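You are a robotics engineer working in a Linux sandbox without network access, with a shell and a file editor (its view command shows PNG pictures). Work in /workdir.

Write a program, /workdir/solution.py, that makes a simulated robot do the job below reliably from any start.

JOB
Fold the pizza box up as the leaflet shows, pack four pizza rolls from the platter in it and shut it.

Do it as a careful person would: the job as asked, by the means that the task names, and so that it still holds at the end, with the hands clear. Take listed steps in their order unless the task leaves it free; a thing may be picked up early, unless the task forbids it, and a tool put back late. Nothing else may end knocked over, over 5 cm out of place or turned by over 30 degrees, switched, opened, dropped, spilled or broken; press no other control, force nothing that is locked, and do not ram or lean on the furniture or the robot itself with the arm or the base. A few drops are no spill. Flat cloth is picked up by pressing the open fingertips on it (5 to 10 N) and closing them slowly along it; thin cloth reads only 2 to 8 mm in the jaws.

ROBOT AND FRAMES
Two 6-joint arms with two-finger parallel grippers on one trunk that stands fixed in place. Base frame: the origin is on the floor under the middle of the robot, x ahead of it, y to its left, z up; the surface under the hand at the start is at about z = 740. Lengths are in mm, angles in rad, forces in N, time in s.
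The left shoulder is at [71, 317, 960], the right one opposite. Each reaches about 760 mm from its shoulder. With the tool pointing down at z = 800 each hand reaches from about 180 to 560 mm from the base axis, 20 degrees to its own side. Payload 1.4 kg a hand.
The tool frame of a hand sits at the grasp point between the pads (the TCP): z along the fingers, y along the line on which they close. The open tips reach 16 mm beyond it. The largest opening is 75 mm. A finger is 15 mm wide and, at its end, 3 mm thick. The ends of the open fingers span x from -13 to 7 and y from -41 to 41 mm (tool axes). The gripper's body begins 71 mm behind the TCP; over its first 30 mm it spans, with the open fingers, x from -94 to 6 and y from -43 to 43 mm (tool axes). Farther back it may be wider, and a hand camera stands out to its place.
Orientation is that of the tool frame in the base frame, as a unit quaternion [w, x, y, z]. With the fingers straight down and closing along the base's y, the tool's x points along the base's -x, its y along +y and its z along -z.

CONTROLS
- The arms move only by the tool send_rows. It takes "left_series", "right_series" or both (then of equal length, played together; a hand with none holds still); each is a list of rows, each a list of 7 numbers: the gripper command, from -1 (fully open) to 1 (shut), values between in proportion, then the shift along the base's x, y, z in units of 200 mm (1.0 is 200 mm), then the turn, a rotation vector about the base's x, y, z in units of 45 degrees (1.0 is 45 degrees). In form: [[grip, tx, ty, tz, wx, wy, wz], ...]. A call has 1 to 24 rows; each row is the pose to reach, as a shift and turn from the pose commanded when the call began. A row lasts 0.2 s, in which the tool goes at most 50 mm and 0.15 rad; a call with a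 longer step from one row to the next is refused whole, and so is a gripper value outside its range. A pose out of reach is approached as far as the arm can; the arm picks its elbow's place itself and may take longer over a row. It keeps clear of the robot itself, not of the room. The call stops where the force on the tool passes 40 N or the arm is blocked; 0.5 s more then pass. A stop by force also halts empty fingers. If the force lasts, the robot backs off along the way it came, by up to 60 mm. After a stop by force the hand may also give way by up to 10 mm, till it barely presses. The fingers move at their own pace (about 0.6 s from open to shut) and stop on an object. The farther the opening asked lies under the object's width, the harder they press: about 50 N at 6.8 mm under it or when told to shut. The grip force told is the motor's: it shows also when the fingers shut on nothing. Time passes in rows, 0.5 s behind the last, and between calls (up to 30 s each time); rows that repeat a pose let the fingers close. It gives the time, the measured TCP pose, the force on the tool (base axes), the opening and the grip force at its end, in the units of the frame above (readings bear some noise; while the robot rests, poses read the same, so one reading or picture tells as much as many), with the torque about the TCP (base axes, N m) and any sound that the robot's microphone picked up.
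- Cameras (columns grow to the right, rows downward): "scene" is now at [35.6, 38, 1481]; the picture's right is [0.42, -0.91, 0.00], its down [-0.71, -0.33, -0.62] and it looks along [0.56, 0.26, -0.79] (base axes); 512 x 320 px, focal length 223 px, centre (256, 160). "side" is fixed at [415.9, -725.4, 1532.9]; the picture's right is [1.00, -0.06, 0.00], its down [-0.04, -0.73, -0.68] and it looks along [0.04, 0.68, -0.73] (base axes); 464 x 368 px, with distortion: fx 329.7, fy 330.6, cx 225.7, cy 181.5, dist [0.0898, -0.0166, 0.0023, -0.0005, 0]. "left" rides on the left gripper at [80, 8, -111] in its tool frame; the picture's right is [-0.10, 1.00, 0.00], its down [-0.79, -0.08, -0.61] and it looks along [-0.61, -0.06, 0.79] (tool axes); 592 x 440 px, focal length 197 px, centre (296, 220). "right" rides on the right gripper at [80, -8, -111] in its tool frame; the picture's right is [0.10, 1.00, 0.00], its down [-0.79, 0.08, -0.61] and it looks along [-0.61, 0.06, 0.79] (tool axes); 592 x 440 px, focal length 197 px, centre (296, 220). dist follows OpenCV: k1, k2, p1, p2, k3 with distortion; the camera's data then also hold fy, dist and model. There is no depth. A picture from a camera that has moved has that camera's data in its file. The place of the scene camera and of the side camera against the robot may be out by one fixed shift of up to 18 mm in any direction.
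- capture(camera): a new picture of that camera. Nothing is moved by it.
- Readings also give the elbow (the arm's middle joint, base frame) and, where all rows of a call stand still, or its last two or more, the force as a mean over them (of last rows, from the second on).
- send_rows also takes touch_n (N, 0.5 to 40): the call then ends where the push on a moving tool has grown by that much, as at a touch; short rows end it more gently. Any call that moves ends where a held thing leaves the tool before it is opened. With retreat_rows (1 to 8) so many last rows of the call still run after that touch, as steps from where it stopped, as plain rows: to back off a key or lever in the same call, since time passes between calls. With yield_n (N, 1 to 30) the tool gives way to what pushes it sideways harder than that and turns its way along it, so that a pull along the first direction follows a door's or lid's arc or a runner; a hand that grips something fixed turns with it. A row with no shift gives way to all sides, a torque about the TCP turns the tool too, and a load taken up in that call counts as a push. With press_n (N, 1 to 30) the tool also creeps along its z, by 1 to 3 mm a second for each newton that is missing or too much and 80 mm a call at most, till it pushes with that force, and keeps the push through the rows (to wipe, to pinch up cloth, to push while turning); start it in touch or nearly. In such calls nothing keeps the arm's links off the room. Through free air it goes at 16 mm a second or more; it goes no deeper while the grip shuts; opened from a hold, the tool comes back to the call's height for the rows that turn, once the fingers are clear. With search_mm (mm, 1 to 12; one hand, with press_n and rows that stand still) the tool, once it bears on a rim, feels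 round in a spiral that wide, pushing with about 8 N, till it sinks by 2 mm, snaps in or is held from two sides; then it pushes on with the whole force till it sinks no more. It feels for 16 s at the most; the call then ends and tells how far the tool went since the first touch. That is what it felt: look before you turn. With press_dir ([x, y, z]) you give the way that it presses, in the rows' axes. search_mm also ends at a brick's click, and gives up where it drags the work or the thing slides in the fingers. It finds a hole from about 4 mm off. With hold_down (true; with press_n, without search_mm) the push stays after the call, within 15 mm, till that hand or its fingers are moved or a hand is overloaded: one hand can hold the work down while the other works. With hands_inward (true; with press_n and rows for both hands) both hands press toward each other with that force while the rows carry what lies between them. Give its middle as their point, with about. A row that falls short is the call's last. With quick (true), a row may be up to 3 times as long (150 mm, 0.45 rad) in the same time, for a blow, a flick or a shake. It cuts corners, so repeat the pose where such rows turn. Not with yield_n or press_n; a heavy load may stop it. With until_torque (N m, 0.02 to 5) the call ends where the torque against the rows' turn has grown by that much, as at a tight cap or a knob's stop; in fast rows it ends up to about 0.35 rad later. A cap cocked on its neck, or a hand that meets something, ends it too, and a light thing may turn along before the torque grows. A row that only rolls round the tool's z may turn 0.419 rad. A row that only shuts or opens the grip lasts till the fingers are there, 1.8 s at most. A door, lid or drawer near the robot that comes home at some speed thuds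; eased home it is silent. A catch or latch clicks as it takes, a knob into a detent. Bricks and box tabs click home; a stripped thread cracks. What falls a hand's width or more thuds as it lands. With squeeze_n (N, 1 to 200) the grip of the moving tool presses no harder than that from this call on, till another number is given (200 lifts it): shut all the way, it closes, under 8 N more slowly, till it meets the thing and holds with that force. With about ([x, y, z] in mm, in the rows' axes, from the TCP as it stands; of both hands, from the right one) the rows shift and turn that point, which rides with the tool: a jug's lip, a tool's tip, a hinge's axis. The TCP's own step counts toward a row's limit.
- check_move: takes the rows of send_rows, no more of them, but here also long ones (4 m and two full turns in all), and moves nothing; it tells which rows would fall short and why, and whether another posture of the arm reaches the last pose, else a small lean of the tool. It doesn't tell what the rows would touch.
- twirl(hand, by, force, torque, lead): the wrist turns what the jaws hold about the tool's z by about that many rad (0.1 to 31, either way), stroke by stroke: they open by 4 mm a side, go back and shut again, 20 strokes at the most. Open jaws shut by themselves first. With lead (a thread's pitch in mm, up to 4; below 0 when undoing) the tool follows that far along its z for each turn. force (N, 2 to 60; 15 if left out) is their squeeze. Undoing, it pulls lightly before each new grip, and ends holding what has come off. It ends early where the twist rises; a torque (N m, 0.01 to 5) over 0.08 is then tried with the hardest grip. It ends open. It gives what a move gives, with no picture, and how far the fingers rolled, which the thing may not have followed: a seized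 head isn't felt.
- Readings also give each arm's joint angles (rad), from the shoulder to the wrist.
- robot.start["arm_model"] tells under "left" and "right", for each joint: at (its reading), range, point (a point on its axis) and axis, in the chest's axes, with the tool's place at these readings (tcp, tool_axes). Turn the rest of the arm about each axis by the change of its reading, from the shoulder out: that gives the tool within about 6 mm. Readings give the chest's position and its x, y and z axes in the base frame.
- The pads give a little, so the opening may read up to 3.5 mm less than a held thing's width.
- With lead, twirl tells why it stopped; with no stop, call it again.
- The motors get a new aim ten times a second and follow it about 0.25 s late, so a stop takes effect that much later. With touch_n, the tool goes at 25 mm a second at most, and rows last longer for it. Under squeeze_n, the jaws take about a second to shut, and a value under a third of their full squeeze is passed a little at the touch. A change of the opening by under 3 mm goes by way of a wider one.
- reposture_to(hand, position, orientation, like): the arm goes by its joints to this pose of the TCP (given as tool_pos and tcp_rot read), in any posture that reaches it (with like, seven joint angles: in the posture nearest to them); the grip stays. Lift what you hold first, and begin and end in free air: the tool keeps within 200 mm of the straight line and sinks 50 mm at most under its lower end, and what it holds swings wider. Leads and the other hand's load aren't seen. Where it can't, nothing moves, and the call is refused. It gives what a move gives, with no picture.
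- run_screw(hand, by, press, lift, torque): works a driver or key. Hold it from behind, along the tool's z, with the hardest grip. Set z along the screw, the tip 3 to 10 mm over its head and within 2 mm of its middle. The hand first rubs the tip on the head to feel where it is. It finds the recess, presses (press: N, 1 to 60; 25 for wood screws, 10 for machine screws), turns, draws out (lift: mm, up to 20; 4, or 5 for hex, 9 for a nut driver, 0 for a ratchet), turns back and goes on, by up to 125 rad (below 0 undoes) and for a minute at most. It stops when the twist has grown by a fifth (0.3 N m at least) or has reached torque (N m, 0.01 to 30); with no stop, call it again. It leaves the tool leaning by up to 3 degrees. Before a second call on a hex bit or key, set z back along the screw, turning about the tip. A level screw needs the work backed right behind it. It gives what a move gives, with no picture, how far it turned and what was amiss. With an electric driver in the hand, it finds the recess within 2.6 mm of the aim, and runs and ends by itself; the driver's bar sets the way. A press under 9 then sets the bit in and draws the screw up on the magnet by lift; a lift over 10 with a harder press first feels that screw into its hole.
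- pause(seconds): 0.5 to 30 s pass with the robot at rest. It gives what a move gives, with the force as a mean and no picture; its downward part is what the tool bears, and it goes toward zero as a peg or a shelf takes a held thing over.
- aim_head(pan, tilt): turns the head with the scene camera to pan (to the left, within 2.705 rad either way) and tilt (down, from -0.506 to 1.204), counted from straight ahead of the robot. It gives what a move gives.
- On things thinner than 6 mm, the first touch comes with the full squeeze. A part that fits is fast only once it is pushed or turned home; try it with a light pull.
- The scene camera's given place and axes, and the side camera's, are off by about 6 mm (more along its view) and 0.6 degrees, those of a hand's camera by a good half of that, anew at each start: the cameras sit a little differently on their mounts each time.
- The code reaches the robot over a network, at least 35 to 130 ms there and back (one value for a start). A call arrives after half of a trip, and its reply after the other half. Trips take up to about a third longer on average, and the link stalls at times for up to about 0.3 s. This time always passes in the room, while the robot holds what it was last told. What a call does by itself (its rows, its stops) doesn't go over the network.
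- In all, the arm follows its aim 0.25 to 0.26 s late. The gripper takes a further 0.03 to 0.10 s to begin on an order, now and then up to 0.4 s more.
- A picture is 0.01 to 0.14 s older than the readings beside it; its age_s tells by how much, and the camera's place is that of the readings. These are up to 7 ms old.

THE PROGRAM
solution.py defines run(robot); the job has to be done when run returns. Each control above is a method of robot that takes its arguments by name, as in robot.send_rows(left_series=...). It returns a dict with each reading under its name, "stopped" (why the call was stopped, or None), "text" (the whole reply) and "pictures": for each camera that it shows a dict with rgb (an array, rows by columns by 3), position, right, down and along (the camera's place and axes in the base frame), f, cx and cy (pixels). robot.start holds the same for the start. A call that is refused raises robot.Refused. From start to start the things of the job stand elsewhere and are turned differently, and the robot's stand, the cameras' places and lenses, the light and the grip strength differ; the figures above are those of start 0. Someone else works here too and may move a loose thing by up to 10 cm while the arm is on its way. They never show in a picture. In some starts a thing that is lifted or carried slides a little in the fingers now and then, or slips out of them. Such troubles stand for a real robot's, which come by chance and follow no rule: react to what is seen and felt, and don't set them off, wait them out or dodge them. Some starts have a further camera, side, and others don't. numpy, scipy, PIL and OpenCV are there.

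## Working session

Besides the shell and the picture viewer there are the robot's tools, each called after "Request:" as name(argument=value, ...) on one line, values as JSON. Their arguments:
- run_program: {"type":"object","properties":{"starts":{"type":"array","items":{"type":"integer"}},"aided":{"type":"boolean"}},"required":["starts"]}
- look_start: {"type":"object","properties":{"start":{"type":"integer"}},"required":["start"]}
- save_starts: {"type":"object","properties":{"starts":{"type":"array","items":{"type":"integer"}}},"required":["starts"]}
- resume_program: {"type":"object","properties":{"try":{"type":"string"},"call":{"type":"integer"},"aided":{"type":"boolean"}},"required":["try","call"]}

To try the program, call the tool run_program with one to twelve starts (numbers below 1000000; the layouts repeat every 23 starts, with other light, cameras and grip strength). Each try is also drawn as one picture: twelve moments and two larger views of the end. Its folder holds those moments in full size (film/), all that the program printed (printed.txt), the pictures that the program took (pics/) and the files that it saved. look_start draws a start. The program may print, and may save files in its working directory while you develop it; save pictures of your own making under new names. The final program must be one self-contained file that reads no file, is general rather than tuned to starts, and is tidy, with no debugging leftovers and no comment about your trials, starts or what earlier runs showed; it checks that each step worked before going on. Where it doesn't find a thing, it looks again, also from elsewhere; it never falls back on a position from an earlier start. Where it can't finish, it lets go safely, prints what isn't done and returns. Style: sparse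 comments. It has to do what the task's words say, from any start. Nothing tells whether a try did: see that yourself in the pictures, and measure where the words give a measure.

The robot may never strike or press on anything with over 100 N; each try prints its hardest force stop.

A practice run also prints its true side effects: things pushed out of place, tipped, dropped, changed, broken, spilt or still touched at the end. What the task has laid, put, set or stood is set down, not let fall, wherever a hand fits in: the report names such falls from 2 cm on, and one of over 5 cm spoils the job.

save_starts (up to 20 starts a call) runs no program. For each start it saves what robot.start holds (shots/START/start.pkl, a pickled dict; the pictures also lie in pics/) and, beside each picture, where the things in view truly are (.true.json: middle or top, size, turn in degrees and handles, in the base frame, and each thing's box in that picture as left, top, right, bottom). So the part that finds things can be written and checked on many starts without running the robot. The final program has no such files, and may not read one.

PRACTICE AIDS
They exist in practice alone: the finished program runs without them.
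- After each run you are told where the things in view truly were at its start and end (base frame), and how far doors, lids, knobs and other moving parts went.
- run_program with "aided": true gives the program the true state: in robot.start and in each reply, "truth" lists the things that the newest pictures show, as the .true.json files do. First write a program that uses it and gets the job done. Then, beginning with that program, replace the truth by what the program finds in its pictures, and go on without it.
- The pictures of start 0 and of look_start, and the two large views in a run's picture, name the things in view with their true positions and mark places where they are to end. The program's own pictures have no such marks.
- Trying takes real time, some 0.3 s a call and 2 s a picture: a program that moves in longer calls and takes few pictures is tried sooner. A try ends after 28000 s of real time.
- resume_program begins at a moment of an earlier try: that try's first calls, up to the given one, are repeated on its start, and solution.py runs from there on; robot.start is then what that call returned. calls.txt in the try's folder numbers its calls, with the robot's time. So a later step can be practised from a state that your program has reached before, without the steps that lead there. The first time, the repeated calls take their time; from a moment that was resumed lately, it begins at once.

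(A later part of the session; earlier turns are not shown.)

```bash
cd /workdir; dev/s 075 | sed "s/:follow:[0-9]*<roll_front<front:\['stopped in row . (left hand): the held thing left the tool; the comm/L/g; s/e\.[nf][FB]E8[4-8] /e /g; s/: the rolls do not get into the box/: rolls/g; s/\(carry \)\{4,\}/carry+ /g" | cut -c1-900
```

```text
075_start46 [find 0] [sides 16] p.nS2 p.nS16 p.nS26 c.nS64 shift p.fS15 c.fS85 s.nS84 [ears 109] shift e e e e [front 193 nS84 fS86] !231L !232L click seat roll_front [lid_edges 253] p.fW4 p.fW11 c.fW85 p.FL16 c.FL54 p.nW16 c.nW74 s.nW93 [back_wall 361] shift [pack 385] !401:carry:1774<pack:['stopped in row 1 (left hand): the held thing left the tool; the comm carry+ !474:carry:1773<pack:['stopped in row 8 (left hand): the held thing left the tool; the comm !476:carry:1774<pack:['stopped in row 3 (left hand): the held thing left the tool; the comm carry !494:carry:1773<pack:['stopped in row 8 (left hand): the held thing left the tool; the comm carry !513:carry:1773<pack:['stopped in row 8 (left hand): the held thing left the tool; the comm carry **: a roll is out of reach. @520 plan_carry:1744<carry:1764<pack:1811 **: the box is not to be seen. @522 look_around:1099<find:1178 **: the box

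075_start48 [find 0] [sides 16] p.nS4 p.nS16 c.nS61 shift p.fS7 p.fS14 p.fS25 c.fS84 s.nS72 s.nS83 [ears 135] shift e e e e [front 219 nS83 fS84] !264:seat:1647<roll_front<front:['heard: click, click', 'stopped in row 2 (left hand): the held thing  seat roll_front [lid_edges 273] p.fW0 p.fW12 p.fW25 c.fW85 p.FL20 c.FL55 p.nW21 c.nW75 s.nW91 [back_wall 396] shift [pack 418] !430:carry:1773<pack:['stopped in row 8 (left hand): the held thing left the tool; the comm carry carry !474:carry:1773<pack:['stopped in row 8 (left hand): the held thing left the tool; the comm carry !491:carry:1773<pack:['stopped in row 8 (left hand): the held thing left the tool; the comm !492:carry:1773<pack:['stopped in row 1 (left hand): the held thing left the tool; the comm carry !508:carry:1773<pack:['stopped in row 8 (left hand): the held thing left the tool; the comm carry !524:carry:1773<pack:['stopped in 

075_start49 [find 0] [sides 15] p.nS3 p.nS14 c.nS81 p.fS9 p.fS15 c.fS84 [ears 95] shift e e e e [front 185 nS81 fS84] !220L !221L !222L !223L seatx **: the inner wall did not come down. @239 roll_front:1636<front:1683 ?34IW:30/55,FW:72/52 ?35IW:30/55,FW:72/52 ?36IW:30/55,FW:72/52 shift ?37IW:30/55,FW:71/52 ?38FW:71/52 click seat roll_front [lid_edges 305] p.fW5 p.fW8 c.fW78 s.fW92 p.FL14 c.FL54 p.nW6 p.nW6 p.nW22 c.nW85 [back_wall 436] shift [pack 459] !469:carry:1773<pack:['stopped in row 8 (left hand): the held thing left the tool; the comm carry !486:carry:1773<pack:['stopped in row 8 (left hand): the held thing left the tool; the comm carry !501:carry:1773<pack:['stopped in row 8 (left hand): the held thing left the tool; the comm carry !520:carry:1773<pack:['stopped in row 8 (left hand): the held thing left the tool; the comm !521:carry:1773<pack:['stopped in row 1 (left hand): the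 

075_start52 [find 0] [sides 16] p.nS2 p.nS16 p.nS23 c.nS64 shift shift p.fS11 !103:pinch:1314:blocked p.fS16 c.fS84 s.nS82 [ears 134] e e e e [front 219 nS83 fS84] !254L !255L !264L seat roll_front click press_tabs [lid_edges 291] p.fW0 p.fW0 p.fW0 !331:pinch:1314:blocked p.fW0 p.fW0 p.fW5 p.fW16 c.fW86 p.FL20 c.FL55 p.nW0 p.nW3 p.nW21 c.nW74 s.nW94 [back_wall 477] shift [pack 499] !510:carry:1773<pack:['stopped in row 8 (left hand): the held thing left the tool; the comm carry !532:carry:1773<pack:['stopped in row 8 (left hand): the held thing left the tool; the comm carry carry !561:carry:1773<pack:['stopped in row 8 (left hand): the held thing left the tool; the comm carry carry carry !602:carry:1774<pack:['stopped in row 1 (left hand): the held thing left the tool; the comm carry+ **: rolls. @648 pack:1812 carry+ **: rolls. @794 pack:1812 carry+ !930:carry:1773<pack:['stopped in row 

075_start55 [find 0] [sides 15] p.nS5 p.nS17 c.nS63 shift p.fS3 !83:pinch:1314:blocked p.fS16 c.fS84 s.nS82 [ears 114] e e e e [front 196 nS82 fS84] !233L click seat roll_front [lid_edges 253] p.fW0 p.fW6 p.fW22 c.fW86 p.FL19 c.FL55 p.nW21 c.nW65 s.nW94 [back_wall 376] shift [pack 396] carry !431:carry:1773<pack:['stopped in row 8 (left hand): the held thing left the tool; the comm carry !446:carry:1773<pack:['stopped in row 8 (left hand): the held thing left the tool; the comm carry !462:carry:1773<pack:['stopped in row 8 (left hand): the held thing left the tool; the comm carry !477:carry:1773<pack:['stopped in row 8 (left hand): the held thing left the tool; the comm carry !491:carry:1773<pack:['stopped in row 8 (left hand): the held thing left the tool; the comm carry !506:carry:1773<pack:['stopped in row 8 (left hand): the held thing left the tool; the comm carry !519:carry:1773<pac

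075_start56 [find 0] [sides 15] p.nS18 c.nS64 shift p.fS0 p.fS0 p.fS10 !95:pinch:1314:blocked p.fS13 p.fS23 c.fS83 shift s.nS83 [ears 149] LOST28 !160:travel:950<viewpoint<look_around:['heard: thud'] LOST29 LOST30 LOST31 LOST32 **: the box is not to be seen. @167 look_around:1099<look:1088<shift:1240<settle:1271<ears:1566 **: the box is not to be seen. @175 find:1174 **: the box is not to be seen. @181 find:1174 **: the box is not to be seen. @187 find:1174 EXIT END 312.1 

075_start57 [find 0] [sides 15] !22:pinch:1313:40N p.nS0 p.nS10 p.nS20 c.nS64 shift p.fS7 p.fS11 !113:pinch:1314:blocked p.fS19 c.fS85 c.nS80 [ears 149] shift e e e e [front 242 nS80 fS85] click seat roll_front [lid_edges 298] p.fW0 p.fW0 p.fW0 p.fW0 p.fW6 p.fW21 c.fW86 p.FL20 c.FL55 p.nW0 p.nW0 p.nW0 p.nW0 p.nW0 p.nW0 p.nW0 p.nW0 p.nW0 p.nW0 p.nW0 p.nW0 p.nW19 c.nW75 s.nW93 [back_wall 598] shift [pack 619] !632:carry:1773<pack:['stopped in row 8 (left hand): the held thing left the tool; the comm !635:carry:1778<pack:['stopped in row 4 (left hand): the held thing left the tool; the comm carry carry !672:carry:1773<pack:['stopped in row 8 (left hand): the held thing left the tool; the comm carry !696:carry:1773<pack:['stopped in row 8 (left hand): the held thing left the tool; the comm carry !717:carry:1773<pack:['stopped in row 8 (left hand): the held thing left the tool; the comm carry

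075_start59 [find 0] [sides 15] p.nS3 p.nS14 p.nS25 c.nS80 !71:pinch:1314:blocked p.fS13 !84:pinch:1314:blocked p.fS16 c.fS12x p.fS22 c.fS84 [ears 131] shift e e e e [front 225 nS81 fS84] !264L !272:seat:1647<roll_front<front:['heard: click, click', 'stopped in row 2 (left hand): the held thing  seat roll_front [lid_edges 281] p.fW0 p.fW0 p.fW0 p.fW0 p.fW4 p.fW18 c.fW86 p.FL18 c.FL55 p.nW21 c.nW75 s.nW93 [back_wall 433] shift [pack 458] !471:carry:1773<pack:['stopped in row 7 (left hand): the held thing left the tool; the comm carry !493:carry:1773<pack:['stopped in row 8 (left hand): the held thing left the tool; the comm carry **: a roll is out of reach. @508 plan_carry:1744<carry:1764<pack:1811 **: a roll is out of reach. @515 plan_carry:1744<carry:1764<pack:1811 **: a roll is out of reach. @522 plan_carry:1744<carry:1764<pack:1811 **: a roll is out of reach. @529 plan_carry:1744<carr

075_start62 [find 0] [sides 15] p.nS19 c.nS64 shift p.fS11 p.fS15 c.fS84 c.nS81 [ears 107] e e e e [front 185 nS81 fS84] shift click seat roll_front [lid_edges 255] p.fW3 p.fW18 c.fW86 p.FL18 c.FL55 p.nW18 c.nW75 s.nW92 [back_wall 361] shift [pack 381] !392:carry:1773<pack:['stopped in row 8 (left hand): the held thing left the tool; the comm carry !405:carry:1773<pack:['stopped in row 8 (left hand): the held thing left the tool; the comm carry !421:carry:1773<pack:['stopped in row 8 (left hand): the held thing left the tool; the comm carry carry !448:carry:1773<pack:['stopped in row 8 (left hand): the held thing left the tool; the comm carry !472:carry:1773<pack:['stopped in row 8 (left hand): the held thing left the tool; the comm carry !495:carry:1773<pack:['stopped in row 8 (left hand): the held thing left the tool; the comm !497:carry:1774<pack:['stopped in row 2 (left hand): the he

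075_start64 [find 0] [sides 15] p.nS0 p.nS2 p.nS16 c.nS80 shift p.fS4 p.fS12 !100:pinch:1314:blocked p.fS23 c.fS84 [ears 118] LOST23 e e e e [front 195 nS81 fS84] !234L !235:follow:890<roll_front<front:blocked !236L !237L !238L seat roll_front click press_tabs [lid_edges 271] p.fW5 !294:pinch:1314:blocked p.fW16 p.fW26 c.fW85 p.FL20 c.FL54 shift p.nW22 c.nW75 s.nW94 [back_wall 402] shift [pack 426] !439:carry:1773<pack:['stopped in row 8 (left hand): the held thing left the tool; the comm carry **: a roll is out of reach. @452 plan_carry:1744<carry:1764<pack:1811 **: a roll is out of reach. @459 plan_carry:1744<carry:1764<pack:1811 **: a roll is out of reach. @466 plan_carry:1744<carry:1764<pack:1811 **: a roll is out of reach. @473 plan_carry:1744<carry:1764<pack:1811 EXIT END 791.2 

075_start65 [find 0] [sides 15] p.nS10 !33:pinch:1314:40N p.nS20 c.nS64 shift p.fS4 p.fS16 c.fS84 s.nS82 [ears 115] e e e e [front 195 nS82 fS84] shift click seat roll_front [lid_edges 261] p.fW0 p.fW0 p.fW10 p.fW20 c.fW86 p.FL20 c.FL55 p.nW25 c.nW65 s.nW94 [back_wall 389] shift [pack 412] !426:carry:1773<pack:['stopped in row 8 (left hand): the held thing left the tool; the comm carry **: a roll is out of reach. @441 plan_carry:1744<carry:1764<pack:1811 **: a roll is out of reach. @448 plan_carry:1744<carry:1764<pack:1811 **: a roll is out of reach. @455 plan_carry:1744<carry:1764<pack:1811 **: a roll is out of reach. @462 plan_carry:1744<carry:1764<pack:1811 EXIT END 810.3 

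075_start67 [find 0] [sides 15] p.nS9 ?8nS:34/19 p.nS19 shift **: the place is out of reach. @44 choose:980<approach:988<shift:1230<settle:1271<fold:1472<sides:1493 c.nS74 shift p.fS11 p.fS19 c.fS84 c.nS81 [ears 126] e e e e [front 204 nS81 fS84] seat roll_front click press_tabs [lid_edges 277] p.fW7 p.fW17 c.fW86 p.FL20 c.FL55 p.nW18 c.nW74 s.nW93 [back_wall 379] shift [pack 401] !412:carry:1773<pack:['stopped in row 8 (left hand): the held thing left the tool; the comm carry !426:carry:1773<pack:['stopped in row 8 (left hand): the held thing left the tool; the comm carry !445:carry:1774<pack:['stopped in row 1 (left hand): the held thing left the tool; the comm carry carry !475:carry:1773<pack:['stopped in row 8 (left hand): the held thing left the tool; the comm carry carry !524:carry:1773<pack:['stopped in row 8 (left hand): the held thing left the tool; the comm carry !546:carry:177
```

```bash
cd /workdir; for s in 46 64; do awk '/^[0-9]+ .*(carry|set_down)/' runs/075_start$s/trace.txt | grep -v "travel" | sed 's/box\[.*//; s/<pack//; s/  */ /g; s/ t[0-9.]* / /' | cut -c1-80 | head -24; echo; done
```

```text
391 capture {'camera': 'left'} sighted:1760<carry 
392 exact:877<carry l2 [ 462.8 -164.9 40.7] g71.9/0 F[1. 8. 0.] 
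393 exact:877<carry l1 [ 461.3 -168.1 41. ] g71.9/0 F[-1. -6. -0.] 
394 capture {'camera': 'left'} sighted:1760<carry 
395 exact:877<carry l1 [ 464.9 -169.8 38. ] g71.9/0 F[-1. -0. 1.] 
396 exact:877<carry l1 [ 466.5 -164.3 31.3] g71.9/0 F[-1. -3. -0.] 
397 exact:877<carry l1 [ 467. -165.4 34.5] g71.9/0 F[-1. -0. 0.] 
398 exact:877<carry l1 [ 466.8 -166.4 36.6] g71.9/0 F[-0. 0. -1.] 
399 carry:1771 l2 [ 467. -169.5 15.7] g71.9/0 F[1. 8. 1.] 
400 carry:1773 l8 [ 465.8 -167.3 12.3] g39.0/27 F[ 2. 12. 1.] 
401 carry:1774 l3 [ 466.5 -167.8 13.4] g43.4/1 F[ 1. 1. -1.] 
402 carry:1774 l3 [ 466.2 -166.3 42.1] g43.4/1 F[ 0. -1. -2.] 
403 carry:1786 l2 [ 466.2 -166.1 86.9] g60.4/0 F[-1. -6. -0.] 
411 capture {'camera': 'left'} sighted:1760<carry 
412 exact:877<carry l2 [ 458.7 -165.4 41.8] g72.4/0 F[1. 6. 0.] 
413 exact:877<carry l1 [ 457. -168. 41.3] g72.4/0 F[ 0. -4. -0.] 
414 capture {'camera': 'left'} sighted:1760<carry 
415 exact:877<carry l1 [ 462.6 -167.8 36.1] g72.4/0 F[-1. -4. 1.] 
416 exact:877<carry l1 [ 463.8 -166.6 34.6] g72.4/0 F[ -2. -12. -2.] 
417 exact:877<carry l1 [ 464.5 -165.8 34.1] g72.4/0 F[ 0. -1. -1.] 
418 exact:877<carry l1 [ 465. -166.4 35.9] g72.4/0 F[ 0. -1. -1.] 
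419 carry:1771 l2 [ 464.9 -170. 16.3] g72.4/0 F[-0. 1. 1.] 
420 carry:1773 l8 [ 466. -168.1 13.4] g43.3/1 F[-0. -1. 1.] 
421 carry:1774 l3 [ 466.6 -167.5 41.2] g43.3/1 F[-1. -5. -1.] 

432 capture {'camera': 'left'} sighted:1760<carry 
433 exact:877<carry l2 [ 359.9 -193.6 41.9] g71.7/0 F[1. 6. 2.] 
434 exact:877<carry l1 [ 357.8 -192.5 41.4] g71.7/0 F[ 0. -0. 0.] 
435 capture {'camera': 'left'} sighted:1760<carry 
436 exact:877<carry l1 [ 357.8 -198.8 35.9] g71.7/0 F[1. 5. 1.] 
437 exact:877<carry l1 [ 357.1 -201.2 37.8] g71.7/0 F[-1. -4. -3.] 
438 carry:1771 l2 [ 356.2 -202.7 13.9] g71.7/0 F[2. 4. 5.] 
439 carry:1773 l8 [ 355.7 -203.3 10.6] g43.2/3 F[-0. -0. 0.] 
440 carry:1773 l1 [ 354.2 -202.9 10.4] g43.2/3 F[ 0. 0. -0.] 
441 carry:1774 l3 [ 356.3 -198.7 35.9] g42.8/3 F[ 0. 3. -4.] 
442 carry:1778 l9 [155.7 -34.8 39. ] g42.8/3 F[-3. -4. -3.] 
443 capture {'camera': 'left'} carry:1779 
444 carry:1788 l8 [-33.5 -34.2 69.2] g42.8/4 F[12. 7. -0.] 
445 exact:877<set_down<carry l1 [-35.8 -37.1 32.6] g42.8/4 F[3. 2. 2.] 
446 set_down:1753<carry l3 [-36.9 -36.9 19.1] g42.8/4 F[7. 5. 4.] 
447 set_down:1754<carry l3 [-37.2 -37.1 19.3] g59.8/0 F[ 0. -1. 3.] 
448 set_down:1755<carry l2 [-36.8 -36.8 76.1] g59.8/0 F[ 5. 4. -1.] 
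```

```bash
cd /workdir; ls; ls dev src; wc -l src/*; cat dev/cfg.txt 2>/dev/null; ls runs 2>/dev/null | tail -5
```

```text
dev
pics
runs
runs_tmp
shots
solution.py
src
start0
tmp
dev:
bot.py
bot2.py
bot3.py
cal2.py
cal3.py
cal4.py
calfit.py
cfg
cfg.json
core.py
dry.py
ed.py
est.py
exp.py
job.py
kin.py
mk
mont.py
o
refit.py
rep.py
s
sol.py
sq
v.py
vis0.py
world.py
x_pinch.py

src:
a_geometry.py
b_vision.py
c_arms.py
d_job.py
  373 src/a_geometry.py
  402 src/b_vision.py
  344 src/c_arms.py
  825 src/d_job.py
 1944 total
075_start59
075_start62
075_start64
075_start65
075_start67
```

```bash
cd /workdir; cat src/d_job.py | sed -n 1,480p
```

```text
# ---- The job

ALONG = {'nS': (0, -45, 45), 'fS': (0, -45, 45), 'nW': (-10, 20, -40), 'fW': (-10, 20, -40),
         'FL': (0, -35, 35)}
PEAK = {'nS': 138, 'fS': 138, 'nW': 144, 'fW': 144, 'FL': 105}
FLIPS = (0, 1)
SPOTS = np.array([(-34, -34), (-34, 34), (34, -34), (34, 34)])
ROLL_GAP = 43  # a soft roll is held by this opening with about 5 N
HEAD_TILT = 1.


def grasp(xy, z, yaw, tilt):
    R = rz(yaw) @ ry(-tilt) @ DOWN
    return T(R, [*xy, z] - R @ [0, 0, 12])


def rocked(deg):
    """The motion that tips the box back over its rear crease."""
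    return about([-96.6, 0, 0], [0, -rad(deg), 0])


class Job(Arms):

    def __init__(self, robot):
        super().__init__(robot)
        self.bends = dict.fromkeys(HINGES, 0)
        self.head_error, self.tried = np.zeros(2), []

    # Finding things

    def overview(self, pan=0):
        for hand in HANDS:
            self.park(hand)
        self.robot.aim_head(pan=pan, tilt=HEAD_TILT)
        picture = self.capture('scene')
        return picture, T(None, [*self.head_error, 0]) @ camera_pose(picture)

    def spot_box(self, picture, C):
        score, *place = locate(picture, self.arm_mask(picture, HANDS), C, self.angles,
                               (440, -190, np.pi / 2), 266, 90)[0]
        return np.array(place) if score > .3 else None

    def read_room(self, picture, C):
        self.est.edge = table_edge(picture, C)
        self.est.leaflet = leaflet_foot(picture, C, self.est.edge, self.box)
        self.rolls = find_rolls(picture, C, self.est.edge)

    def find(self):
        for pan in (0, -.4, .4):
            picture, C = self.overview(pan)
            place = self.spot_box(picture, C)
            if place is not None:
                break
        else:
            raise Stuck('the box is not to be seen')
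        self.est.place(place, 20, 2.5)
        if RIGHT in self.est.eye:
            self.est.P[SHIFT[LEFT][:2], SHIFT[LEFT][:2]] += 12**2
            self.look_around(RIGHT)
            return
        self.read_room(picture, C)
        self.survey(RIGHT, [(-20, 0, 50, 0), (-130, 20, 90, 20), (-230, 30, 90, 20),
                            (-30, 30, 70, 20)])
        picture, C = self.overview()
        place = self.spot_box(picture, C)
        if place is not None and norm(self.est.x[:2] - place[:2]) < 55:
            self.head_error = self.est.x[:2] - place[:2]
            self.read_room(picture, T(None, [*self.head_error, 0]) @ C)

    def on_table(self, point):
        return apply(self.box, point)[0] > self.est.edge + 6

    # Moving the box

    def wall(self, name, X, flip, pitch=0, lean=0, depth=22, angle=None):
        """The pose that grips a side wall."""
        angle = angle or self.est.angle(name)
        return finger(self.crease(name), X if name == 'nS' else -X, *polar(48.3 - depth, angle),
                      angle + lean, 0, flip, pitch)

    def grip(self, hand, M, gap=30):
        self.exact(hand, M, gap)
        self.to(hand, M, 0, squeeze_n=200)
        self.stay(hand, 1)
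        return self.jaws(hand) > .8

    def let_go(self, hand, M, gap=30, lift=50):
        self.to(hand, M, gap)
        self.to(hand, raised(M, lift))

    def off_wall(self, name):
        """The motion that slips the open fingers off a side wall."""
        return T(None, self.crease(name)[:3, :3] @ [0, *polar(45, self.est.angle(name))])

    def way_to(self, goal):
        return between(np.eye(4), inv(self.box) @ goal, 15, .06)

    def shift(self, goal):
        """Slides the box toward a pose by one of its side walls."""
        self.park(LEFT)
        way = self.way_to(goal)
        options = product((1, .5), self.walls(), (-40, 30), FLIPS, (0, -20, 20), (0, 10, 25))

        def poses(part, *option):
            M, last = self.wall(*option, depth=24), int(part * (len(way) - 1))
            return [self.off_wall(option[0]) @ M, M, way[last // 2] @ M, way[last] @ M]

        def cost(part, name, X, flip, pitch, lean):
            return 2 - 2 * part + .3 * (name == 'fS') + X / 400 + abs(pitch) / 100 + lean / 50

        part, *option = self.approach(RIGHT, 30, options, poses, cost, gap=30)
        M, way = self.wall(*option, depth=24), self.way_to(goal)
        held, motion = self.grip(RIGHT, M), np.eye(4)
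        if held:
            start = self.at(RIGHT)
            self.move(RIGHT, [(X @ M, 0) for X in way[:int(part * (len(way) - 1)) + 1]])
            motion = self.at(RIGHT) @ inv(start)
        self.move(RIGHT, [(motion @ M, 30)] * 2 + [(motion @ self.off_wall(option[0]) @ M, 30)])
        self.est.x[:3] = x_y_yaw(self.box @ motion)
        self.est.shake(6, 4)
        self.look(RIGHT)

    def drag(self, goal):
        """Draws the flat blank toward a pose under the open fingertips."""
        def poses(X, Y, azimuth):
            M = over(X, Y, 3, azimuth)
            return [raised(M, 40), M, T(None, shift) @ M]

        shift = (inv(self.box) @ goal)[:3, 3]
        shift *= min(1, 90 / (norm(shift) + 1))
        places = product((0, -60, 60, -200), (0, 45), range(0, 360, 45))
        options = [o for o in places if self.on_table([o[0], o[1] + 40, 0])]
        _, M, end = poses(*self.approach(RIGHT, 75, options, poses, gap=75))
        self.exact(RIGHT, raised(M, 8), 75, 2)
        self.move(RIGHT, [(M, 75, [0, 0, -n]) for n in (0, 5, 10)]
                  + [(X, 75, [0, 0, -10]) for X in between(M, end, 12, 1)])
        self.to(RIGHT, raised(self.at(RIGHT), 45))
        self.est.x[:2] += (self.box[:3, :3] @ shift)[:2] * .7
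        self.est.shake(20, 5)
        self.look(RIGHT)

    def stand(self, x, y=-190, front=200):
        """A pose for the box near x and y: safely on the table, its front clear of the platter."""
        x = max(x, self.est.edge + 55)
        y = min([y] + [b - 76 - front for a, b in self.rolls if abs(a - x) < 165 and b > 0])
        return T(rz(90), [x, y, self.box[2, 3]])

    def settle(self, goal, mm=14):
        for k in range(5):
            if apart(self.box, goal, mm + 2 * k, rad(4)) < 1:
                return
            self.shift(goal)
        raise Stuck('the box does not stay where it is put')

    # Creasing the sides, the wings and the flap

    def pinch_pose(self, name, x, flip, inside, phi, gap):
        """The inner fingertip stands on the card inside the crease."""
        return finger(self.crease(name), x, -inside, 1.5, phi, gap, flip, 0, -1)

    def pins(self, name, inside):
        return [(x, flip) for x, flip in product(ALONG[name], FLIPS)
                if self.on_table(apply(self.crease(name), [x, -inside, 0]))]

    def pinch_plan(self, name):
        inside = min(68 - WIDTH[name], 22)

        def poses(*option):
            M = self.pinch_pose(name, *option, inside, 86, 73)
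            return [raised(M, 45), M, self.pinch_pose(name, *option, inside, 118, 50)]

        return self.pins(name, inside), poses, lambda x, flip: abs(x) / 200

    def pinch(self, name, phi):
        """Lifts a flat panel: one finger pins the card, the other takes its edge and rolls it up."""
        options, poses, cost = self.pinch_plan(name)
        option = self.approach(RIGHT, 73, options, poses,
                               lambda *o: cost(*o) + self.tried.count((name, o)) / 6, gap=70)
        self.tried.append((name, option))
        start, inside = self.est.angle(name), min(68 - WIDTH[name], 22)
        span = WIDTH[name] * np.cos(rad(start)) + inside
        wide, tight, side = min(span + 6, 75), WIDTH[name] - 13, -(-1)**option[1]
        force = self.crease(name)[:3, :3] @ [0, -3, -21]

        def pose(phi, gap):
            return self.pinch_pose(name, *option, inside, phi, gap)

        self.exact(RIGHT, raised(pose(phi, wide), 10), wide, 1)
        press = [(pose(phi, wide), wide, k * force, side * wide / 2) for k in (0, .15, .4, .7, 1)]
        shut = [(pose(phi, span), tight, force, side * span / 2)] * 3
        roll = [(pose(a, span - (a - 87)**2 / 200), tight, force, side * span / 2)
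                for a in np.linspace(phi, 118, 6)[1:]]
        if (self.move(RIGHT, [(raised(pose(phi, wide), 4), wide)] + press)
                and self.move(RIGHT, shut, squeeze_n=13)):
            self.move(RIGHT, roll, step=49, turn=.149)
        held = self.jaws(RIGHT) > tight + 4
        if held:
            self.wait(4)
        self.to(RIGHT, self.at(RIGHT), wide)
        self.to(RIGHT, raised(pose(112, wide), 50), squeeze_n=200)
        self.est.shake(3, 1)
        self.expect(**{name: (start - 3, max(start + 4, 18 * held), start + (27 if held else 15))})
        self.look(RIGHT)

    def crimp_pose(self, name, x, flip, pitch, angle, phi, depth, gap):
        """The outer finger lies under the panel's edge, with so much of it beyond the edge."""
        tip = polar(WIDTH[name], angle) - polar(depth, phi) + polar(1.5, phi - 90)
        return finger(self.crease(name), x, *tip, phi, gap, flip, pitch, 1)

    def crimp_depth(self, name, start, phi):
        return min((WIDTH[name] * np.sin(rad(start)) - .5) / np.sin(rad(phi)), 18)

    def crimp_plan(self, name, turns):
        start, peak = max(self.est.angle(name), 15), PEAK[name]

        def poses(x, flip, pitch, phi, turn):
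            depth = self.crimp_depth(name, start, phi)
            out = [self.crimp_pose(name, x, flip, pitch, a, max(a, phi), depth, 20)
                   for a in (start, 90, turn)]
            return [drawn_back(out[0], 38)] + out

        def cost(x, flip, pitch, phi, turn):
            return abs(x) / 200 + abs(pitch) / 150 + phi / 45 - turn / 40 + .8 * (turn < peak)

        return (product(ALONG[name], FLIPS, (0, -20, 20, -40),
                        sorted({max(phi, start) for phi in (55, 70, 84)}), turns), poses, cost)

    def crimp(self, name):
        """Grips a lifted panel, bends it far over and holds it there; False if the fingers missed."""
        peak = PEAK[name]
        turns = [peak] if name == 'FL' else [peak + 8, peak + 4, peak, 128, 112, 96]
        *place, phi, turn = self.approach(RIGHT, 30, *self.crimp_plan(name, turns), skip=branch(name))
        start, seconds = max(self.est.angle(name), 12), .5 if name == 'FL' else 10
        phi = max(phi, start)
        depth = self.crimp_depth(name, start, phi)
        gap = min(depth * np.tan(rad(phi - start)) + 3, .8 * WIDTH[name])

        def pose(angle, gap=3):
            return self.crimp_pose(name, *place, angle, max(angle, phi), depth, gap)

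        wide = T(None, self.crease(name)[:3, :3] @ [0, *polar(3, phi - 90)]) @ pose(start, gap + 7)
        self.exact(RIGHT, drawn_back(wide, depth + 8), gap + 7)
        self.to(RIGHT, wide, step=5)
        self.exact(RIGHT, wide, gap + 7, 1.3)
        self.move(RIGHT, [(pose(start, gap), 0)] * 2, squeeze_n=200)
        held, rest = self.jaws(RIGHT) > .8, lasting(turn, seconds + .5)
        if held:
            held = self.move(RIGHT, [(pose(a), 0) for a in np.linspace(start, turn, 12)[1:]])
            self.wait(seconds)
            held, back = held and .8 < self.jaws(RIGHT) < 5, max(rest, phi - 10)
            self.move(RIGHT, [(pose(a), 0) for a in np.linspace(turn, back, 6)[1:]])
            self.let_go(RIGHT, pose(back), 25, 45)
        else:
            self.to(RIGHT, drawn_back(pose(start, gap), 45), 30)
        self.est.shake(8, 3)
        self.expect(**{name: (rest - 21, rest, rest + 3) if held else (0, start, 81)})
        self.bends[name] += held and turn >= peak
        self.look(RIGHT)
        return held

    def squeeze_span(self, name):
        """How far a standing panel's edge lies outside its crease, and the pinning finger inside."""
        edge = WIDTH[name] * np.cos(rad(max(self.est.angle(name), 55))) + 1.5
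        return edge, min(68 - edge, 42)

    def squeeze_plan(self, name):
        inside = self.squeeze_span(name)[1]

        def poses(*option):
            M = self.pinch_pose(name, *option, inside, 95, 75)
            return [raised(M, 60), M, self.pinch_pose(name, *option, inside, 122, 50)]

        return self.pins(name, inside), poses, lambda x, flip: abs(x) / 200

    def squeeze(self, name, top=122):
        """Pins the card inside a standing panel and shuts the jaws to lay the panel nearly flat."""
        option = self.approach(RIGHT, 75, *self.squeeze_plan(name), gap=70)
        (edge, inside), peak = self.squeeze_span(name), PEAK[name] + 14
        touch = inside + edge - 5
        end = ((1.5 + inside * np.sin(rad(peak)) + 1.5 * np.cos(rad(peak)))
               / np.sin(rad(peak - top + 90)))

        def row(phi, gap, share=1, inward=2):
            force = self.crease(name)[:3, :3] @ [0, -inward, -22] * share
            return (self.pinch_pose(name, *option, inside, phi, gap), gap, force,
                    -(-1)**option[1] * gap / 2)

        self.exact(RIGHT, raised(row(95, 75)[0], 10), 75, 2)
        roll = zip(np.linspace(95, top, 6), np.linspace(70, touch, 6))
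        shut = np.linspace(touch - 4, end - 1.5, max(int((touch - end - 3) / 4), 2))
        done = (self.move(RIGHT, [row(95, 75, k) for k in (0, .3, .65, 1)], squeeze_n=200)
                and self.move(RIGHT, [row(*r) for r in roll])
                and self.move(RIGHT, [row(top, gap, 1, 6) for gap in shut]))
        if done:
            self.wait(8)
            self.bends[name] += 1
        self.move(RIGHT, [row(top, gap, done) for gap in np.linspace(end + 5, touch, 5)]
                  + [row(100, 70)[:2]])
        self.to(RIGHT, raised(row(95, 70)[0], 60))
        self.est.shake(4, 2)
        self.expect(**{name: (39, 87, 99)})
        self.look(RIGHT)

    def creased(self, name):
        """The oftener a panel has been bent all the way, the less its looks count."""
        short = lasting(PEAK[name], 1 if name == 'FL' else 10) - self.est.angle(name)
        return self.bends[name] and short < 2 + 4 * self.bends[name]

    def access(self, plan, **room):
        """How well the right hand gets at a place, up to 0.6."""
        (options, poses, _), top = plan, -1
        for option in options:
            if top < .6:
                top = max(top, self.rate(RIGHT, poses(*option), **room))
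        return min(top, .6)

    def ease(self, name, box):
        """With the box at this pose: how well the fingers get at a panel for each stage left."""
        kept, self.est = self.est, copy.deepcopy(self.est)
        self.est.place(x_y_yaw(box), 1, 1)
        angle, rates = self.est.angle(name), []
        if angle < 15:
            rates.append(self.access(self.pinch_plan(name), gap=70))
        if angle < 58 or name == 'FL':
            rates.append(self.access(self.crimp_plan(name, [105]), skip=branch(name)))
        if name != 'FL':
            rates.append(max(self.access(self.crimp_plan(name, [PEAK[name]]), skip=branch(name)),
                             self.access(self.squeeze_plan(name), gap=70) - .3))
        self.est = kept
        return np.array(rates)

    def best_stand(self, name):
        goals = [self.stand(x, y, 100 if self.est.locked else 200)
                 for x, y in product(range(355, 480, 12), (-190, -160))]
        rates = [self.ease(name, goal) for goal in goals]
        rates = np.reshape([r[0] + r.min() / 2 for r in rates], (-1, 2))
        rates[1:-1] = (rates[:-2] + 2 * rates[1:-1] + rates[2:]) / 4
        away = [abs(goal[0, 3] - 390) + abs(goal[1, 3] + 190) for goal in goals]
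        return goals[np.argmax(rates.ravel() - np.divide(away, 600))]

    def walls(self):
        return [name for name in ('nS', 'fS') if self.est.angle(name) > 33]

    def fold(self, name, enough):
        """Works on a panel, as suits its angle, till that is enough."""
        leans = cycle((86, 85.2, 86.8, 84.5, 87.5))
        for k in range(20):
            if enough(name):
                return
            self.park(LEFT)
            rates = self.ease(name, self.box)
            if self.walls() and (rates[0] < .1 or k == 0 and rates.min() < .25):
                self.settle(self.best_stand(name), 7)
            angle = self.est.angle(name)
            if angle < 15:
                self.pinch(name, next(leans))
            elif angle > 58 and name != 'FL' and (self.bends[name] % 2 or self.access(
                    self.crimp_plan(name, [PEAK[name]]), skip=branch(name)) < .1):
                self.squeeze(name)
            elif not self.crimp(name) and self.est.angle(name) < 30:
                self.pinch(name, next(leans))
        raise Stuck('a panel does not stay folded')

    def sides(self):
        for _ in range(5):
            if self.walls():
                break
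            rate, name = max((self.ease(name, self.box)[:2].min(), name) for name in ('nS', 'fS'))
            if rate > 0:
                self.fold(name, lambda name: self.walls())
            else:
                self.drag(self.best_stand('fS'))
        for name in sorted(('nS', 'fS'), key=self.est.angle):
            self.fold(name, self.creased)

    def lid_edges(self):
        """The flap gets a light crease only: its spring is what holds the shut lid."""
        for name in ('fW', 'FL', 'nW'):
            self.fold(name, self.creased)

    # The ears

    def ear_pose(self, name, flip, angle, wall=90):
        side, end = 1 if name[0] == 'n' else -1, 1 if name[1] == 'F' else -1
        y, z = polar(31.4, wall)
        R = rz(90 - 90 * end - side * end * angle)
        hinge = [end * 93.3, side * (91.6 + y), z + 1.5]
        return T(R @ rz(180 * flip) @ DOWN, hinge + R @ [45 if flip else 37, 0, 16])

    def ear_plan(self, name):
        """The fingers come down astride the ear, turned ahead by a lead that spares the wrist."""
        def poses(flip, lead, top):
            start, wall = self.est.angle(name), self.est.angle(name[0] + 'S')
            swing = [self.ear_pose(name, flip, a) for a in np.linspace(start + lead, top, 9)]
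            astride = T(swing[0][:3, :3], self.ear_pose(name, flip, start, wall)[:3, 3])
            return [raised(astride, 40), astride] + swing

        return (product(FLIPS, (0, 8, 16, 24, 32, 40), (162, 155, 148, 140)), poses,
                lambda flip, lead, top: lead / 100 - top / 50)

    def ear(self, name):
        def swing(a, b):
            return self.move(RIGHT, [(self.ear_pose(name, flip, angle), 0) for angle in
                                     np.linspace(a, b, int(abs(b - a) / 8) + 2)[1:]], turn=.149)

        options, poses, cost = self.ear_plan(name)
        flip, lead, top = self.approach(RIGHT, 32, options, poses, cost)
        start, astride = self.est.angle(name), poses(flip, lead, top)[1]
        rest = start + lead
        self.exact(RIGHT, raised(astride, 24), 32, 2)
        self.to(RIGHT, astride, step=15)
        held = self.grip(RIGHT, self.ear_pose(name, flip, rest, self.est.angle(name[0] + 'S')), 32)
        if held:
            if swing(rest, top):
                self.wait(1)
                self.bends[name] += self.jaws(RIGHT) > .8
            rest = lasting(top)
            swing(top, rest)
        self.let_go(RIGHT, self.ear_pose(name, flip, rest, 86), 26, 40)
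        self.est.shake(4, 2)
        self.expect(**{name: (rest - 18, rest, rest + 9) if held else (start - 9, start, rest + 9)})
        self.look(RIGHT)

    def turn_in(self, name, least):
        for _ in range(4):
            if self.bends[name] and self.est.angle(name) > least:
                return
            self.ear(name)
        raise Stuck('an ear does not stay in')

    def hold_down(self, ear):
        """The left hand presses on the flat inner wall, out of the right hand's way to this ear."""
        def pose(z, x, flip, phi, pitch):
            return finger(self.crease('FW'), x, 88, z, phi, 0, flip, pitch)

        options, poses, cost = self.ear_plan(ear)
        way = poses(*self.choose(RIGHT, options, poses, cost, others=[]))
        Q = postures(RIGHT, [self.aim(RIGHT, M) for M in way[:5]])[0]
        hold = self.approach(
            LEFT, 0, product((0, -30, 30, -60, 60), FLIPS, (41, 46, 52), (0, -10, -20, 15)),
            lambda *option: [pose(20, *option), pose(1.5, *option)],
            lambda x, flip, phi, pitch: (abs(x) + abs(phi - 46) + abs(pitch)) / 200, others=Q)
        self.exact(LEFT, pose(10, *hold), 0, 2)
        self.move(LEFT, [(pose(3, *hold), 0, [0, 0, -n]) for n in (0, 3, 6, 8)])

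    def ears(self):
        self.settle(self.stand(385))
        self.park(RIGHT)
        if LEFT not in self.est.eye:
            self.survey(LEFT, [(100, 10, 60, 15), (110, 30, 90, 25), (150, 0, 60, 35)])
        for names in (('fFE', 'fBE', 'nBE'), ('nFE',)):
            self.hold_down(names[0])
            for name in names:
                self.turn_in(name, 72)
            self.to(LEFT, raised(self.at(LEFT), 50))
        self.park(RIGHT)

    # The front wall

    def roll_front(self):
        """The right hand holds the box; the left lifts the front wall and rolls it over the ears."""
        def pose(flip, pitch, inner, outer=None):
            span = np.subtract(inner if outer is None else outer, inner)
            phi = 90 + np.degrees(np.arctan2(span[1], span[0])) if span.any() else 45
            return finger(self.crease('FW'), 0, *inner, phi, norm(span), flip, pitch, -1), norm(span)

        def behind(wall, top, inner):
            return (polar(48.1, wall) + polar(6.6, wall + top) + polar(28, wall + top + inner)
                    + polar(1.5, wall + top + inner - 90))

        def poses(*option):
            out = [pose(*option, *tips)[0] for tips in path[::2] + path[8:]]
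            return out + [raised(out[-1], 60)]

        def holds(*option):
            M = self.wall('nS', *option, angle=90)
            return [raised(M, 45), M]

        path = ([((87, 10),)] + [(behind(a, 8, 6) + polar(3, a - 90),) for a in range(10, 86, 15)]
                + [(behind(90, 20, 10) + [2, 1],), (behind(89, 35, 12), (8, 32)),
```

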